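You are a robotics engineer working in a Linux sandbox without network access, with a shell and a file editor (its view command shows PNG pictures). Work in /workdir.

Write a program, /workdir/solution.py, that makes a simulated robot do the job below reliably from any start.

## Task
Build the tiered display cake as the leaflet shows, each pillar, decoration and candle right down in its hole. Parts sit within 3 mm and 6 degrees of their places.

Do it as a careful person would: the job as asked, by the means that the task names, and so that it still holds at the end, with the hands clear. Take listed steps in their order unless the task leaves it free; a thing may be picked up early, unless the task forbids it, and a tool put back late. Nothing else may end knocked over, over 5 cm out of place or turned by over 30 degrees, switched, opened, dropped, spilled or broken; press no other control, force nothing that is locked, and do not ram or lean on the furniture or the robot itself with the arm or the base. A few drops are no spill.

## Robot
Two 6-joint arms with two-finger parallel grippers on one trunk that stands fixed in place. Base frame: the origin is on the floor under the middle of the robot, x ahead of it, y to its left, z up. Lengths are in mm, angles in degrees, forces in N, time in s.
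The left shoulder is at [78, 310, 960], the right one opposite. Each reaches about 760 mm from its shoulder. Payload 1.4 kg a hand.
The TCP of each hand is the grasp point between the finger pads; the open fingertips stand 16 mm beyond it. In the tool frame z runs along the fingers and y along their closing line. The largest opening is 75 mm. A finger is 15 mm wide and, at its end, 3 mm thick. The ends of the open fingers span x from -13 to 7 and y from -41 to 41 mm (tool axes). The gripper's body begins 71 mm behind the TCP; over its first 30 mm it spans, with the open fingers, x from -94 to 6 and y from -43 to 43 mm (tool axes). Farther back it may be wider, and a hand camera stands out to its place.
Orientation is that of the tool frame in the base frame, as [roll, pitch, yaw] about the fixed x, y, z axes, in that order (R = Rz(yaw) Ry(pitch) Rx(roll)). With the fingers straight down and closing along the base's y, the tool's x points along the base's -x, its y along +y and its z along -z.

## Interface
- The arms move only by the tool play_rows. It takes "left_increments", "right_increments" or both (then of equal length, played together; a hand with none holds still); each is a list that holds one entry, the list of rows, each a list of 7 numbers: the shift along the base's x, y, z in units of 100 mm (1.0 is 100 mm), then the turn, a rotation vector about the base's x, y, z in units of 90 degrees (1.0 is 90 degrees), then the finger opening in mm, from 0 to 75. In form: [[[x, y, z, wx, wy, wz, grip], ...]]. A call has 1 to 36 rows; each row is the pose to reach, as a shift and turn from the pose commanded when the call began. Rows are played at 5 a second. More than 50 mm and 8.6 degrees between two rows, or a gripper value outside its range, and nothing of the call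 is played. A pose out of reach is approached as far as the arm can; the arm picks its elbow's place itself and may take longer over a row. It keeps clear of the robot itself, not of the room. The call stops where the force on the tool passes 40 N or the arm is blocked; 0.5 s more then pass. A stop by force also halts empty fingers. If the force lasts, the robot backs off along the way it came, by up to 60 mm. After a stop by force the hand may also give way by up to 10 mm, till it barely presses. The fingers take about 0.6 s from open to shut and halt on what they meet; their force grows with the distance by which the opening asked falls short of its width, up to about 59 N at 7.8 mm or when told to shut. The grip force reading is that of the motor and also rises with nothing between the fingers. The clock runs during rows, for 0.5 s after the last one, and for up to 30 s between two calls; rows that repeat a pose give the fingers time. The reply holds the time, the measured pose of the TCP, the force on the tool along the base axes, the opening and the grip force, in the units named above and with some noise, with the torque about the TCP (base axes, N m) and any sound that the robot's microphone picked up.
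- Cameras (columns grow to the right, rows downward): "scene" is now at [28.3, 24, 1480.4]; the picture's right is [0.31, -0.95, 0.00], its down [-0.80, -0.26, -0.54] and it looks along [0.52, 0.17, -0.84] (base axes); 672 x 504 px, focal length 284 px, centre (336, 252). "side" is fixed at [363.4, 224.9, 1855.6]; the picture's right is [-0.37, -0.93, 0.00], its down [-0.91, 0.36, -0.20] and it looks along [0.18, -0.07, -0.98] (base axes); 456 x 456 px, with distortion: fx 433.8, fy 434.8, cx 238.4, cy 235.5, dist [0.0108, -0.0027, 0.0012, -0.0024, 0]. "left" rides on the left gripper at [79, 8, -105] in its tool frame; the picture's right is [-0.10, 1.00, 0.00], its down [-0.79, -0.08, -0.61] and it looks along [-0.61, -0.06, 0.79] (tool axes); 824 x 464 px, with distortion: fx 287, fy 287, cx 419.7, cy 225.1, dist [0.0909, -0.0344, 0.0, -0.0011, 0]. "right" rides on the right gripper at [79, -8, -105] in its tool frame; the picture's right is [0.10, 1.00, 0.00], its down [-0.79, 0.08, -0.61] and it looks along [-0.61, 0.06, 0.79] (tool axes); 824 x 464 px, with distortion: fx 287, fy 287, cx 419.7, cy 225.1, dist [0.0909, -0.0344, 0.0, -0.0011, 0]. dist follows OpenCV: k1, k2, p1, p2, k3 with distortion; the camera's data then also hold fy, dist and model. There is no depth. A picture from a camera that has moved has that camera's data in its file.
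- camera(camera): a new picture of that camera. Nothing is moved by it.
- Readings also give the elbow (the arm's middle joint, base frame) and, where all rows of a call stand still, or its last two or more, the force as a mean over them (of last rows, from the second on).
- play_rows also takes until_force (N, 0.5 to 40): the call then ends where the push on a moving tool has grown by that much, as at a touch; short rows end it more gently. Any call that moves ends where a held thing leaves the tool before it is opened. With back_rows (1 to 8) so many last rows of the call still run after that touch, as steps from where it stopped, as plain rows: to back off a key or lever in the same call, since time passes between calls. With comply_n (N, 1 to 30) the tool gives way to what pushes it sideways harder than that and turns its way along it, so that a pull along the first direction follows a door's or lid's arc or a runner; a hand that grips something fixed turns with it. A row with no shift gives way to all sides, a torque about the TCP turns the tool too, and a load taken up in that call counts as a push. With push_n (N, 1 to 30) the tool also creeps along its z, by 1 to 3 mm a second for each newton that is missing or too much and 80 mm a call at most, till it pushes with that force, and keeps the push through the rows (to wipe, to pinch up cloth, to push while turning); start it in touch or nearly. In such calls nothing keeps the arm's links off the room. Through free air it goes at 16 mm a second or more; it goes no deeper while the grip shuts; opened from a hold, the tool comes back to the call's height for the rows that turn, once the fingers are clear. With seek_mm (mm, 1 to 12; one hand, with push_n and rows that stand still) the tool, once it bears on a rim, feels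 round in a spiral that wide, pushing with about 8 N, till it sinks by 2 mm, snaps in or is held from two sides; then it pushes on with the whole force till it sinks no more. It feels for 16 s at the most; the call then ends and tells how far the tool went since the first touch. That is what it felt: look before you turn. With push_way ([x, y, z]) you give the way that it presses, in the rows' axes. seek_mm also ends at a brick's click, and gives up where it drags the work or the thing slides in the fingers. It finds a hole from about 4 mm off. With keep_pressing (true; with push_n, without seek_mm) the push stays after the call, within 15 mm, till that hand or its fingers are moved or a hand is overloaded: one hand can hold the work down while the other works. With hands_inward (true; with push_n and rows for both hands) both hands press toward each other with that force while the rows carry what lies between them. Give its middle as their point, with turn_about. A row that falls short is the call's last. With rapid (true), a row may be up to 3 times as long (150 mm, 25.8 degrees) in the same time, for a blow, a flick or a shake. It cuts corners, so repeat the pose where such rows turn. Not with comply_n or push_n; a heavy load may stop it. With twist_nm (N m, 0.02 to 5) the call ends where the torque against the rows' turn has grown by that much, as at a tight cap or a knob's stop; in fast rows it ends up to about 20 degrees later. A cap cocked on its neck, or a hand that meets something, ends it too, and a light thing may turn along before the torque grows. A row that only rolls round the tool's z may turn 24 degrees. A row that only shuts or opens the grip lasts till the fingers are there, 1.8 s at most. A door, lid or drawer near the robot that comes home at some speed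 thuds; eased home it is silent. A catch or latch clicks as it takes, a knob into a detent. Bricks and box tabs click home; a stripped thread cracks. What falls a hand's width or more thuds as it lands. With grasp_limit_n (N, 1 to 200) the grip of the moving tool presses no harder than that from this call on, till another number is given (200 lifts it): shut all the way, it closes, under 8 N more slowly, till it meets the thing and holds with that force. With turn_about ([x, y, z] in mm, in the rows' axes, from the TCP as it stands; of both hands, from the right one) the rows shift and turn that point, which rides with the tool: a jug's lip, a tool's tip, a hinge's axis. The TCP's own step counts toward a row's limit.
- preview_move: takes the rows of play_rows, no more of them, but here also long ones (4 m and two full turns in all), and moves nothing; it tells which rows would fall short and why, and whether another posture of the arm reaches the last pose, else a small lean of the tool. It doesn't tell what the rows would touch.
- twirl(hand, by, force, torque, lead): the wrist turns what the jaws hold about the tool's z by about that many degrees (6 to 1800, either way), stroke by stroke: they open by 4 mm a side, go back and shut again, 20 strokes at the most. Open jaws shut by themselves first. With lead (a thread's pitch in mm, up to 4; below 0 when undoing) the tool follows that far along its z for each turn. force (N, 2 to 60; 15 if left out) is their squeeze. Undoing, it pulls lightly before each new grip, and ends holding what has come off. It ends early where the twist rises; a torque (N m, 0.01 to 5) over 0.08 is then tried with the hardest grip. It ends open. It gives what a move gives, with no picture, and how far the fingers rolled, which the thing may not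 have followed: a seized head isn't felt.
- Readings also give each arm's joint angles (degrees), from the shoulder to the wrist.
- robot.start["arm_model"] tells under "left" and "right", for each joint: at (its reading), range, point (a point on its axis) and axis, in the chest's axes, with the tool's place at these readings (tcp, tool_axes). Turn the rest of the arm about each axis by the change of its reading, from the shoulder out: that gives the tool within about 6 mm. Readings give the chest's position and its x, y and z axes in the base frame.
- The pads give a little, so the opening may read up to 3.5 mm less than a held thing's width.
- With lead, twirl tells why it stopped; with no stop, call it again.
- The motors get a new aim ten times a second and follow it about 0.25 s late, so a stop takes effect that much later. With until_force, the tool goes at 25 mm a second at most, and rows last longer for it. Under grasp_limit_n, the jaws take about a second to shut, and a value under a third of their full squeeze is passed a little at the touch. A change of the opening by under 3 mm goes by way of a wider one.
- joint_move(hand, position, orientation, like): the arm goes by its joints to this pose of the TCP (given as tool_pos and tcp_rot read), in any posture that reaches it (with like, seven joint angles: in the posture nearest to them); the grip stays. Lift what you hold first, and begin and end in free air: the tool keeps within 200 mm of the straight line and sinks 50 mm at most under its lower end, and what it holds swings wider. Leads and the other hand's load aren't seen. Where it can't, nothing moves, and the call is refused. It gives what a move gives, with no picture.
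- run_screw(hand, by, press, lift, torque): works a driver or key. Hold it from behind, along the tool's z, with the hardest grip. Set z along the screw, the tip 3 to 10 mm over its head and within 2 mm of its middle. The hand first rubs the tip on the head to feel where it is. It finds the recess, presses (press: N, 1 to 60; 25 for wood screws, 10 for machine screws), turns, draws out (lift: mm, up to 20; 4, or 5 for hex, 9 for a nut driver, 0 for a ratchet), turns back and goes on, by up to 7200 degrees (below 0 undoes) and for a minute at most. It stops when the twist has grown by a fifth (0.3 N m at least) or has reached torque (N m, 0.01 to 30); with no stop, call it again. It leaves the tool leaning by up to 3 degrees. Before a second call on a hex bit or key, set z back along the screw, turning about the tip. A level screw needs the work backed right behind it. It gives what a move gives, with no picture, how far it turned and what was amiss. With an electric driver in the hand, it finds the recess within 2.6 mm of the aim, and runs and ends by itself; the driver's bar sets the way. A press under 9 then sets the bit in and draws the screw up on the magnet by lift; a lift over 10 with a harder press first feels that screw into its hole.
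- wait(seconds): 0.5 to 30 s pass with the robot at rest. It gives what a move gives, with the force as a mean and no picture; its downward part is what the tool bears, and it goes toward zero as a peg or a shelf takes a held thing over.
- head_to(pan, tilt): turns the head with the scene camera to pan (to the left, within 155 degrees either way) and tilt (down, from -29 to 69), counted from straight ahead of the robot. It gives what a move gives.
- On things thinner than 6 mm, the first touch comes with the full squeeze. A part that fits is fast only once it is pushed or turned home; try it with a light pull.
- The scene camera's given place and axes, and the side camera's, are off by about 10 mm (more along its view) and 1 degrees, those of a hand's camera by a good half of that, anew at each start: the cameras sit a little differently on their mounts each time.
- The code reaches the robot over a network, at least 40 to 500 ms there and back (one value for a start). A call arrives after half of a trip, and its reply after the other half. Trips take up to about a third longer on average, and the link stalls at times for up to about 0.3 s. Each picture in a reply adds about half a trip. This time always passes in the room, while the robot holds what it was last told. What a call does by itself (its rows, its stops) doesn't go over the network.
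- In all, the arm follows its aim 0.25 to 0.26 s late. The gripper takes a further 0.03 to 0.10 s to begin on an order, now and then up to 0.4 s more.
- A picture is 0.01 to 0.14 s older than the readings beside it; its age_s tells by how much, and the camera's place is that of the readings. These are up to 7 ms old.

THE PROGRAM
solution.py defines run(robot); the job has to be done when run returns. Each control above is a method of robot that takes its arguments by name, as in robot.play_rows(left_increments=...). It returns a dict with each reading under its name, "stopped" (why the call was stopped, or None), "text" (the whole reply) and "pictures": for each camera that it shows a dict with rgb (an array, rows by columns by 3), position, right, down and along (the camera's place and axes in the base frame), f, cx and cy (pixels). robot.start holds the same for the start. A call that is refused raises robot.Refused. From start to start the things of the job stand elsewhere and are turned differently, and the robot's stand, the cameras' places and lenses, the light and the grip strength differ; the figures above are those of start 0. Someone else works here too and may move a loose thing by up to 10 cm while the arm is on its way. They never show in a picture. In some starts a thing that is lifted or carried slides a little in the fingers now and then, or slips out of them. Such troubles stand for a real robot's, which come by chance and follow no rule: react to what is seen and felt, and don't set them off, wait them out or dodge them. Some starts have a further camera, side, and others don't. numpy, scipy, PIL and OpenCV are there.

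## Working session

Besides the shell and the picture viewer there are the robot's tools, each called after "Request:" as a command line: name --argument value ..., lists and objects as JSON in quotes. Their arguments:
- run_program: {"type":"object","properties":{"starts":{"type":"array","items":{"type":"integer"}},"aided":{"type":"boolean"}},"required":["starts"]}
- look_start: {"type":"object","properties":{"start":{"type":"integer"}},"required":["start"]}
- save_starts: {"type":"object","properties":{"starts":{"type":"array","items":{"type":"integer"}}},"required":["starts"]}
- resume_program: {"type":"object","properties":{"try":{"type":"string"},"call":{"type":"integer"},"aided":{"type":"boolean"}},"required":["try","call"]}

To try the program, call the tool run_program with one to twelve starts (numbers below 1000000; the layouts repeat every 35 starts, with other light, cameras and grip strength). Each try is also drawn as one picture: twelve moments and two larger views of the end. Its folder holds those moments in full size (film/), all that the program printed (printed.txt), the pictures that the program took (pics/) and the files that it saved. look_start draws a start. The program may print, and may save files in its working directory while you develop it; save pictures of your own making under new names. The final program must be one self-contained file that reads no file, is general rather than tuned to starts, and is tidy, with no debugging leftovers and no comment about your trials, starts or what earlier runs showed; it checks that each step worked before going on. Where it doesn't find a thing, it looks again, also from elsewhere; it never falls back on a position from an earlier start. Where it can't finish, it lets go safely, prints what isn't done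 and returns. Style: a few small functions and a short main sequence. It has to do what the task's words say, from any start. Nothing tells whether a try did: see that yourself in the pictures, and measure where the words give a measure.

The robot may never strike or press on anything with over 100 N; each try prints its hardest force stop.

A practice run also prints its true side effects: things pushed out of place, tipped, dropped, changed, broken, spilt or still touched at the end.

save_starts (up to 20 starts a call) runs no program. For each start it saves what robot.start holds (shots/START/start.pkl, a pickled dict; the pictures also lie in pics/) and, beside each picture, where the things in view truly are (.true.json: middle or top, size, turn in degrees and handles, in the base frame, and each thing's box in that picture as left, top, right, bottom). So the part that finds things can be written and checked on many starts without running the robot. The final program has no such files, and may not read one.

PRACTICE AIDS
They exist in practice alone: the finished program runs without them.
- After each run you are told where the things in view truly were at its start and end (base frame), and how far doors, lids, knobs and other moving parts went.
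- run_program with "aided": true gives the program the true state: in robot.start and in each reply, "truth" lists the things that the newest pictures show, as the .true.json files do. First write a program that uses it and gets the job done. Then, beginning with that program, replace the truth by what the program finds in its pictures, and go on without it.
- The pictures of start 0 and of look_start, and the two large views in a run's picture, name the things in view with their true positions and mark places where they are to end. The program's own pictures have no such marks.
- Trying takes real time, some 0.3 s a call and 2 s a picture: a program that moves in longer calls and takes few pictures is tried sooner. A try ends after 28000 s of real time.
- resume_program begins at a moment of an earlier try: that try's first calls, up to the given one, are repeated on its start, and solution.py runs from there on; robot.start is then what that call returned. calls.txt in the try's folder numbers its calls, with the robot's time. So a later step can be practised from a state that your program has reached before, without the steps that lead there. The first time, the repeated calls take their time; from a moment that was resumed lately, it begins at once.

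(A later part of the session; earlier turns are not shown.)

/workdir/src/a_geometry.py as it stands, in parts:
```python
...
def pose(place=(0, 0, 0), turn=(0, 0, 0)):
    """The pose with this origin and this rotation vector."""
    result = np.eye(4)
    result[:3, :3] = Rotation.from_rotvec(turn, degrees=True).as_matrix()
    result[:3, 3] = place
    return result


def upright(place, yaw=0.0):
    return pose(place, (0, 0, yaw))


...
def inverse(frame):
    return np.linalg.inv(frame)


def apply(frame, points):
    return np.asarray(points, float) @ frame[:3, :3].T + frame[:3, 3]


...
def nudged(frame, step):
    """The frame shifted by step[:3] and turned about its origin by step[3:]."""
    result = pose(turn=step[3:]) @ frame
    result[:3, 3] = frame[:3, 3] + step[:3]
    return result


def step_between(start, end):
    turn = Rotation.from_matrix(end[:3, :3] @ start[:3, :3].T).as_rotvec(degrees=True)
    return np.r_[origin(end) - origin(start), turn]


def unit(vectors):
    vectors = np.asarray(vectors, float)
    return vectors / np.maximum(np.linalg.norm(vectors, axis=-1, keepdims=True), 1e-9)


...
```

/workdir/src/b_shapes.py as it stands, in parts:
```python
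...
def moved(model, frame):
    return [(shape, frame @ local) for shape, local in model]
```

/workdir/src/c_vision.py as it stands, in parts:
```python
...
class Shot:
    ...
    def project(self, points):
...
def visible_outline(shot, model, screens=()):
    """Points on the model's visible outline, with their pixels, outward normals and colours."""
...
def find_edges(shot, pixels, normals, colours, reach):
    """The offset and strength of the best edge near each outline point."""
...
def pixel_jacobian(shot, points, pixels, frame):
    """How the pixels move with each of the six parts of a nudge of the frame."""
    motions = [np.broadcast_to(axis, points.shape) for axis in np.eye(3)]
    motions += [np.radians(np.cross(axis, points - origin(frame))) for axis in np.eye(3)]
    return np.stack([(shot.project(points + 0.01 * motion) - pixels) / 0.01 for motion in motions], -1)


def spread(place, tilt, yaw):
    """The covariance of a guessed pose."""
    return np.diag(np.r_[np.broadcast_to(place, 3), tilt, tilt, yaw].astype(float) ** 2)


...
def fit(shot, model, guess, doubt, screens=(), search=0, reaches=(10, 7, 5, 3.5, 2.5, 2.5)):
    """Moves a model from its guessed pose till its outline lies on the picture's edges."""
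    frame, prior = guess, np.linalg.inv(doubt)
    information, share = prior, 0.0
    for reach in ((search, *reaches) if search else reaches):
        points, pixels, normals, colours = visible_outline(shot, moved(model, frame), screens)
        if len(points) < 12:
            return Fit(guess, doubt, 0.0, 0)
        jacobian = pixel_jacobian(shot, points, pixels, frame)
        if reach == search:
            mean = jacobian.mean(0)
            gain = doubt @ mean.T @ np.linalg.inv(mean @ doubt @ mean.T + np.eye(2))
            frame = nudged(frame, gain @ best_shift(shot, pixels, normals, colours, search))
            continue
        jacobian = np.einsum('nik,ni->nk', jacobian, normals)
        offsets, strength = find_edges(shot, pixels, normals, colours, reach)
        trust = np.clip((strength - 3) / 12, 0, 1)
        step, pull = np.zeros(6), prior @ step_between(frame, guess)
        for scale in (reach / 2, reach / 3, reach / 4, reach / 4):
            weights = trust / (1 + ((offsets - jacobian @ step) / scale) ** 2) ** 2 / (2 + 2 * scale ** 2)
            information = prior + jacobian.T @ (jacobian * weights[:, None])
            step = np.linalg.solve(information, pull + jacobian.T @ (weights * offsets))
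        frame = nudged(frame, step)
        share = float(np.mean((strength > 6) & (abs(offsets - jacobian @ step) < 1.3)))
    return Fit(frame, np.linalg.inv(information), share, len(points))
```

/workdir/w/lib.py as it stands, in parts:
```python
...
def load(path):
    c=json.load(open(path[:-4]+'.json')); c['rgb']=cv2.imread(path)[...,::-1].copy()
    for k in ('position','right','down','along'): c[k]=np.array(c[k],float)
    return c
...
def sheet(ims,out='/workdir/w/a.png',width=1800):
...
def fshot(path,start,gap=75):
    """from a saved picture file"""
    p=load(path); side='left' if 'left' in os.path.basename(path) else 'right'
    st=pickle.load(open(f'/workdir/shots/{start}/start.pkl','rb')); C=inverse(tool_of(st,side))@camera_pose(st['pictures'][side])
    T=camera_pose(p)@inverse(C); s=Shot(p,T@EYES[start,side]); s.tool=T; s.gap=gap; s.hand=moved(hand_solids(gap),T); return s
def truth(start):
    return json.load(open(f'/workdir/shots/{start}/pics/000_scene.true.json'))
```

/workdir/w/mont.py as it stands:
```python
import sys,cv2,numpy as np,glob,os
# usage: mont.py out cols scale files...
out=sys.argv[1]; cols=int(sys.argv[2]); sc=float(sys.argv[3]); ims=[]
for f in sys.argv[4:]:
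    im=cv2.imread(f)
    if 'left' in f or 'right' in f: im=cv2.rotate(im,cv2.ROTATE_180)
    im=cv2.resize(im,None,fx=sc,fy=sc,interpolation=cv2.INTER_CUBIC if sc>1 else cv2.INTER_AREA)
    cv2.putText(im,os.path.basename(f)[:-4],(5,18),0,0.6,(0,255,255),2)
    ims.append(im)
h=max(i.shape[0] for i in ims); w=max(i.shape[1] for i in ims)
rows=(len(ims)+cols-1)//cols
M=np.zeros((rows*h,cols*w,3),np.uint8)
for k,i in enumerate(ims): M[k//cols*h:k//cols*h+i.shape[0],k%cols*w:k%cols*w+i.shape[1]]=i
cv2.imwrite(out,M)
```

View /workdir/w/a.png

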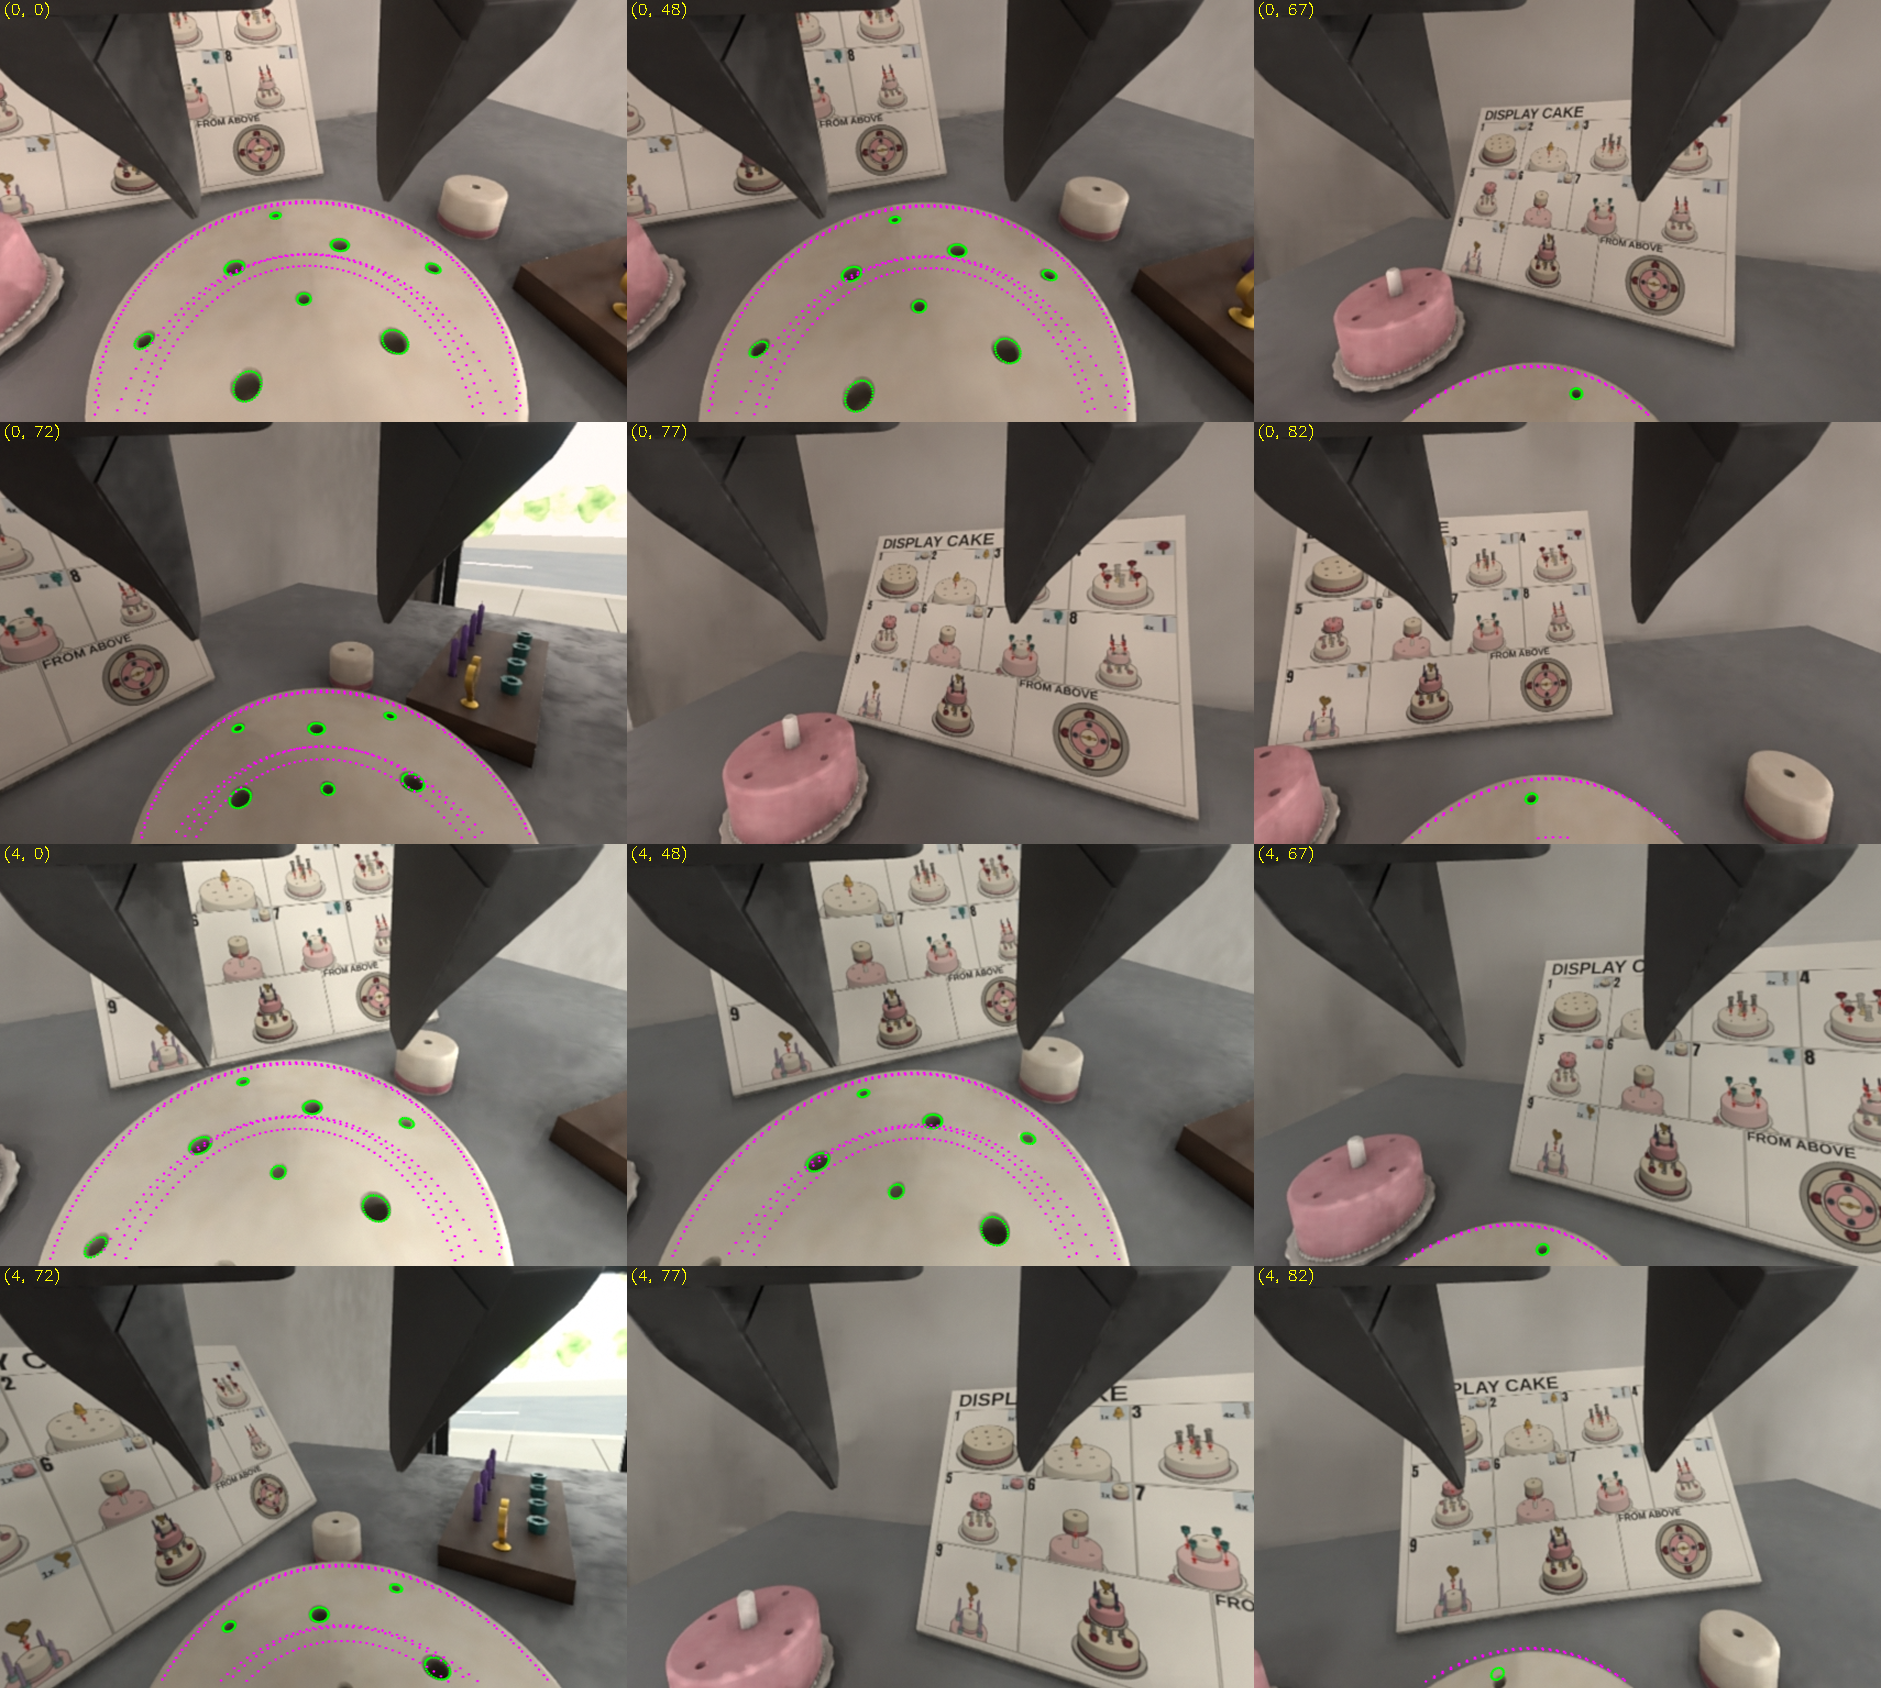

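```bash
cd /workdir/w; P=../runs/006_start0/pics; ls $P/*.png | xargs -n1 basename | tr '\n' ' '; python3 mont.py a.png 2 1.15 $P/020_left.png $P/022_left.png $P/024_left.png $P/027_left.png $P/012_left.png $P/015_left.png; python3 mont.py b.png 2 1.15 $P/03*_right.png
```

```text
000_left.png 000_right.png 000_scene.png 000_side.png 004_left.png 006_left.png 008_left.png 012_left.png 015_left.png 017_left.png 020_left.png 022_left.png 024_left.png 027_left.png 030_right.png 032_right.png 034_right.png 037_right.png 039_right.png 042_right.png 044_right.png 045_left.png 048_right.png 049_left.png 
```

View /workdir/w/a.png

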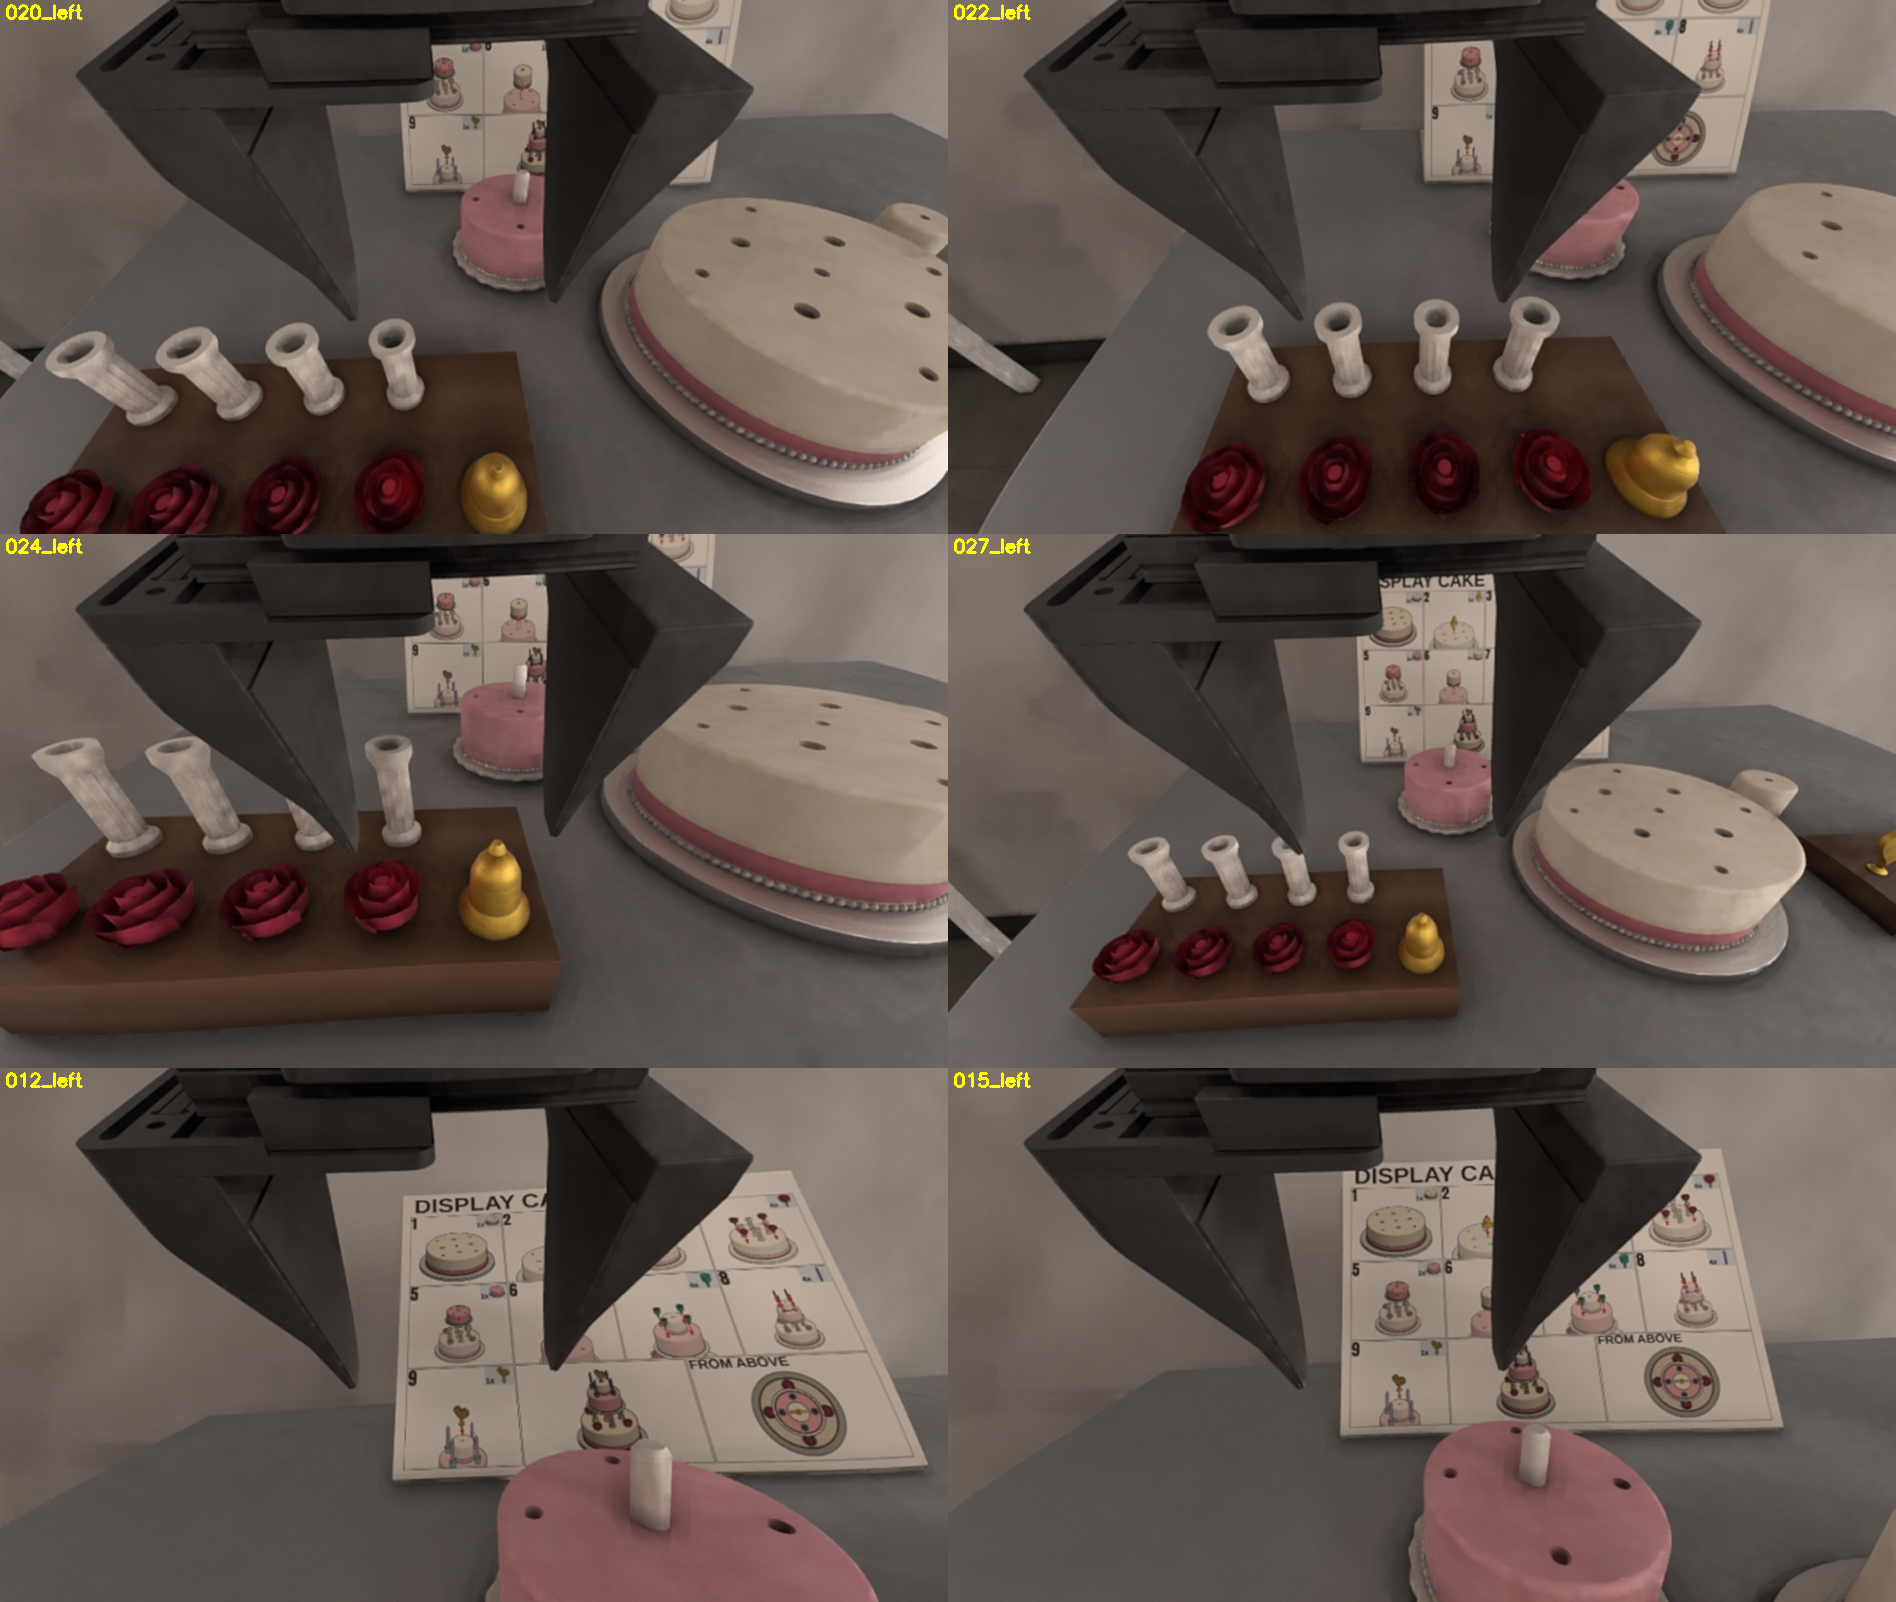

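View /workdir/w/b.png

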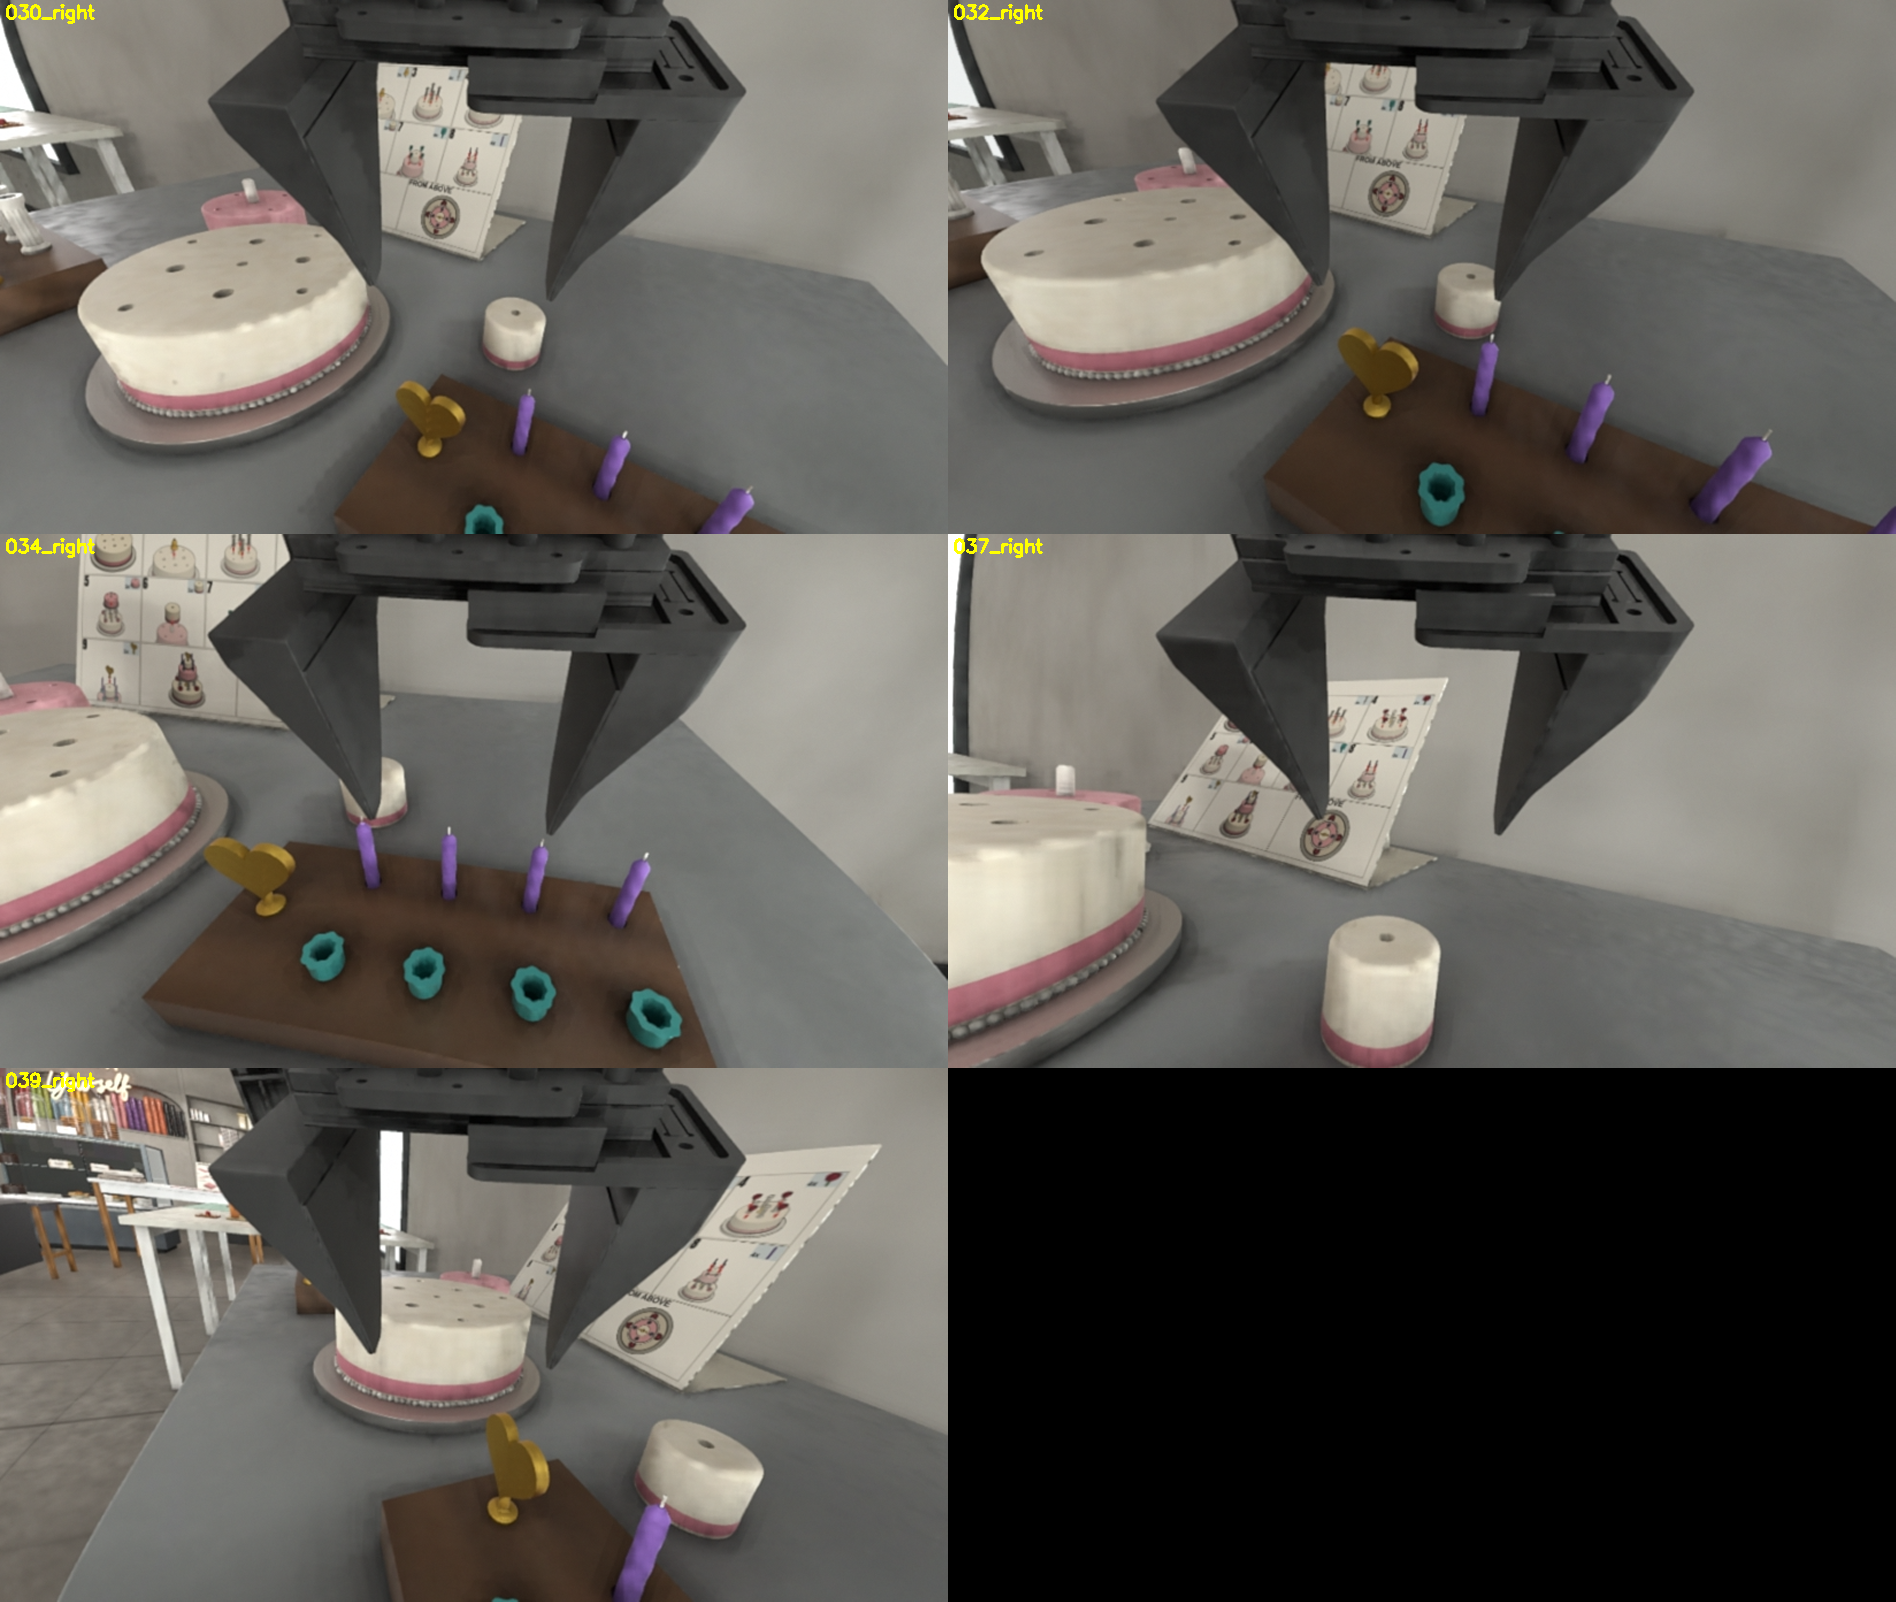

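```bash
cd /workdir/w; cat > t.py <<'E'
from lib import *
for t in truth(0)['things']: print(t['name'],t['centre'],t['yaw'],t['foot_top_z'])
P='../runs/006_start0/pics/'
def px(X,Y): return np.array([823,463])-np.array([((X%948)+.5)/1.15-.5,((Y%534)+.5)/1.15-.5])
def solve(obs,pts,x0,G):
    shots={k:fshot(P+k+'.png',0) for k in obs}; n=len(x0)
    def f(x):
        r=[]; Q=pts(x[:n])
        for i,(k,o) in enumerate(obs.items()):
            d=x[n+6*i:n+6*i+6]; F=nudged(G,d+x[-6:])
            for name,p in o.items(): r+=list(shots[k].project(apply(F,Q[name]))[0]-px(*p))
            r+=list(d/[3,3,3,.7,.7,.7])
        return np.r_[r,x[-6:]/[15,15,15,3,3,3],(x[:n]-x0)/30]
    r=least_squares(f,np.r_[x0,np.zeros(6*len(obs)+6)]); print(r.x[:n],r.x[-6:],abs(r.fun).max(),r.fun.std())
    return {k:nudged(G,r.x[n+6*i:n+6*i+6]+r.x[-6:]) for i,k in enumerate(obs)}
obs={'020_left':dict(p0=(77,355),p1=(186,348),p2=(292,343),p3=(392,339),fr=(517,352),bell=(498,462)),
'022_left':dict(p0=(1236,326),p1=(1338,320),p2=(1436,317),p3=(1533,315),fr=(1612,337),bell=(1688,446)),
'024_left':dict(p0=(68,748),p1=(178,746),p3=(388,745),fr=(517,807),nr=(560,960),nrb=(550,1010),bell=(498,843)),
'027_left':dict(p0=(1150,849),p1=(1220,846),p3=(1354,840),fr=(1443,869),nr=(1461,987),nrb=(1457,1016),nl=(1070,1008),nlb=(1106,1037),bell=(1423,915))}
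def pts(x):
    far,near,left,right,top,bx,by,bz=x
    return dict({f'p{i}':(28,100-50*i,102) for i in range(4)},fr=(far,right,top),nr=(near,right,top),nrb=(near,right,0),nl=(near,left,top),nlb=(near,left,0),bell=(bx,by,bz))
FL=solve(obs,pts,[60,-60,125,-125,42,-28,-100,80],upright((473,510,740),-2))
obs={'034_right':dict(h0=(324,947),h1=(424,964),h2=(533,984),h3=(655,1008),c1=(449,828),c2=(543,840),c3=(647,853),fl=(290,842),nl=(144,996),fr=(650,892),nlb=(175,1025),heart=(270,906)),
'030_right':dict(fl=(442,375),nl=(335,513),h0=(484,517),c0=(529,389),c1=(625,432),c2=(751,487),heart=(429,447)),
'032_right':dict(fl=(1391,338),nl=(1265,477),h0=(1441,478),c0=(1492,335),c1=(1609,375),c2=(1771,430),heart=(1377,407))}
def pts(x):
    far,near,left,right,top,bx,by,bz=x
    return dict({f'h{i}':(-28,50-50*i,40) for i in range(4)},**{f'c{i}':(28,50-50*i,74) for i in range(4)},fl=(far,left,top),fr=(far,right,top),nl=(near,left,top),nlb=(near,left,0),heart=(bx,by,bz))
FR=solve(obs,pts,[60,-60,125,-125,25,0,100,28],upright((508,-131.5,740),-1))
pickle.dump((FL,FR),open('rackposes.pkl','wb'))
E
python3 t.py
```

```text
large cake tier [548.0, 180.0, 781.0] -94.0 [740.0, 822.0]
cake pillar [504.0, 609.0, 796.0] -92.0 [750.0, 842.0]
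sugar rose [448.0, 611.0, 781.0] -92.0 [758.0, 805.0]
candle holder [478.0, -231.0, 765.0] -91.0 [750.0, 780.0]
cake candle [534.0, -232.0, 780.0] -91.0 [746.0, 814.0]
cake pillar [503.0, 559.0, 796.0] -92.0 [750.0, 842.0]
sugar rose [447.0, 561.0, 781.0] -92.0 [758.0, 805.0]
candle holder [479.0, -181.0, 765.0] -91.0 [750.0, 780.0]
cake candle [535.0, -182.0, 780.0] -91.0 [746.0, 814.0]
cake pillar [501.0, 509.0, 796.0] -92.0 [750.0, 842.0]
sugar rose [445.0, 511.0, 781.0] -92.0 [758.0, 805.0]
candle holder [480.0, -131.0, 765.0] -91.0 [750.0, 780.0]
cake candle [536.0, -132.0, 780.0] -91.0 [746.0, 814.0]
cake pillar [500.0, 459.0, 796.0] -92.0 [750.0, 842.0]
sugar rose [444.0, 461.0, 781.0] -92.0 [758.0, 805.0]
candle holder [481.0, -81.0, 765.0] -91.0 [750.0, 780.0]
[  54.47  -54.11  125.92 -125.43   41.83  -27.17 -100.63   82.51] [ 7.54  6.93  1.96  1.14 -1.83 -1.24] 1.5142189785355527 0.562087689543028
[  46.55  -58.26  120.87 -119.98   28.32   -6.41   96.87   30.12] [-4.58 -4.53  0.19 -1.04  1.57 -3.13] 2.174391369022345 0.6263757668095764
```

```bash
cd /workdir/w; cat >> lib.py <<'E'
from scipy.spatial import cKDTree
def side_view(shot,F,z0,z1,rr,sc=7,gain=1.0):
    e=apply(inverse(F),shot.eye); u=unit(np.array([-e[1],e[0],0]))
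    zs=np.arange(z1,z0,-1/sc); rs=np.arange(-rr,rr,1/sc)
    pts=zs[:,None,None]*UP+rs[None,:,None]*u
    pix=shot.project(apply(F,pts.reshape(-1,3))).reshape(len(zs),len(rs),2).astype(np.float32)
    im=np.clip(cv2.remap(shot.rgb,pix,None,cv2.INTER_CUBIC)*gain,0,255).astype(np.uint8)[...,::-1].copy(); o=im.copy()
    for z in range(int(np.ceil(z0/5))*5,int(z1),5):
        y=int(round((z1-z)*sc)); cv2.line(o,(0,y),(im.shape[1],y),(255,255,0),1)
    for r in range(-int(rr/5)*5,int(rr)+1,5):
        x=int(round((r+rr)*sc)); cv2.line(o,(x,0),(x,im.shape[0]),(255,255,0) if r else (0,255,255),1)
    im=cv2.addWeighted(im,.75,o,.25,0)
    for z in range(int(np.ceil(z0/10))*10,int(z1),10): cv2.putText(im,str(z),(0,int((z1-z)*sc)),0,.4,(0,255,255),1)
    cv2.putText(im,'el %d'%np.degrees(np.arctan2(e[2]-(z0+z1)/2,np.hypot(*e[:2]))),(25,12),0,.4,(0,255,255),1)
    return im
def refine(build,x0,sig,shots,frames,doubt=spread(3,1,1),reaches=(4,3,2,2,2),names=None):
    """joint fit of shape parameters and poses"""
    x=np.array(x0,float); n=len(x); G=list(frames); frames=list(frames); sig=np.broadcast_to(sig,n).astype(float); m=len(shots)
    for reach in reaches:
        N=n+6*m; H=np.zeros((N,N)); g=np.zeros(N); H[:n,:n]=np.diag(1/sig**2); g[:n]=(x0-x)/sig**2; res=[]
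        M=build(x); MP=[build(x+0.08*np.eye(n)[k]) for k in range(n)]
        for i,(sh,F) in enumerate(zip(shots,frames)):
            scr=getattr(sh,'hand',())
            pts,pix,nor,col=visible_outline(sh,moved(M,F),scr); off,st=find_edges(sh,pix,nor,col,reach)
            J=np.zeros((len(pts),N)); J[:,n+6*i:n+6*i+6]=np.einsum('nik,ni->nk',pixel_jacobian(sh,pts,pix,F),nor)
            for k in range(n):
                _,p2,n2,_=visible_outline(sh,moved(MP[k],F),scr); d,j=cKDTree(np.c_[p2,n2*3]).query(np.c_[pix,nor*3])
                J[:,k]=np.where(d<3,np.clip(((p2[j]-pix)*unit(nor+n2[j])).sum(1)/0.08,-6,6),0)
            w=np.clip((st-3)/12,0,1)/(1+(off/(reach/3))**2)**2; res.append(off[st>6])
            H+=J.T@(J*w[:,None]); g+=J.T@(w*off); s=slice(n+6*i,n+6*i+6); D=np.linalg.inv(doubt); H[s,s]+=D; g[s]+=D@step_between(F,G[i])
        d=np.linalg.solve(H,g); x=x+d[:n]; frames=[nudged(F,d[n+6*i:n+6*i+6]) for i,F in enumerate(frames)]
    sd=np.sqrt(np.diag(np.linalg.inv(H)))[:n]
    print('median res %.2f'%np.median(abs(np.concatenate(res))),' '.join(f'{names[k] if names else k}={x[k]:.1f}({sd[k]:.1f})' for k in range(n)))
    return x,frames
E
cat > t.py <<'E'
from lib import *
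FL,FR=pickle.load(open('rackposes.pkl','rb')); P='../runs/006_start0/pics/'
s=fshot(P+'024_left.png',0); F=FL['024_left']
ims=[side_view(s,F@pose((28,-50,42)),-15,70,20),side_view(s,F@pose((-28,-100,42)),-25,55,25),side_view(s,F@pose((-28,-50,42)),-25,55,25,gain=1.5)]
s=fshot(P+'032_right.png',0); F=FR['032_right']
ims+=[side_view(s,F@pose((28,0,28)),-15,65,12,gain=1.5),side_view(s,F@pose((-28,50,28)),-15,35,15,gain=1.5),side_view(s,F@pose((-6.4,96.9,28)),-15,65,30,gain=1.5)]
for f,box in (('022_right',(0,170,110,330)),('090_right',(0,140,110,380))):
    im=cv2.imread(f'../runs/008_start0/pics/{f}.png')[::-1,::-1]; ims.append(cv2.resize(im[box[1]:box[3],box[0]:box[2]],None,fx=3,fy=3,interpolation=cv2.INTER_CUBIC))
for f,box in (('019_left',(330,150,490,380)),('087_left',(330,120,490,380))):
    f=sorted(glob.glob('../runs/008_start0/pics/*_left.png'),key=lambda q:abs(int(os.path.basename(q)[:3])-int(f[:3])))[0]; print(f)
    im=cv2.imread(f)[::-1,::-1]; ims.append(cv2.resize(im[box[1]:box[3],box[0]:box[2]],None,fx=3,fy=3,interpolation=cv2.INTER_CUBIC))
sheet(ims,width=1900)
E
python3 t.py
```

```text
../runs/008_start0/pics/017_left.png
../runs/008_start0/pics/085_left.png
```

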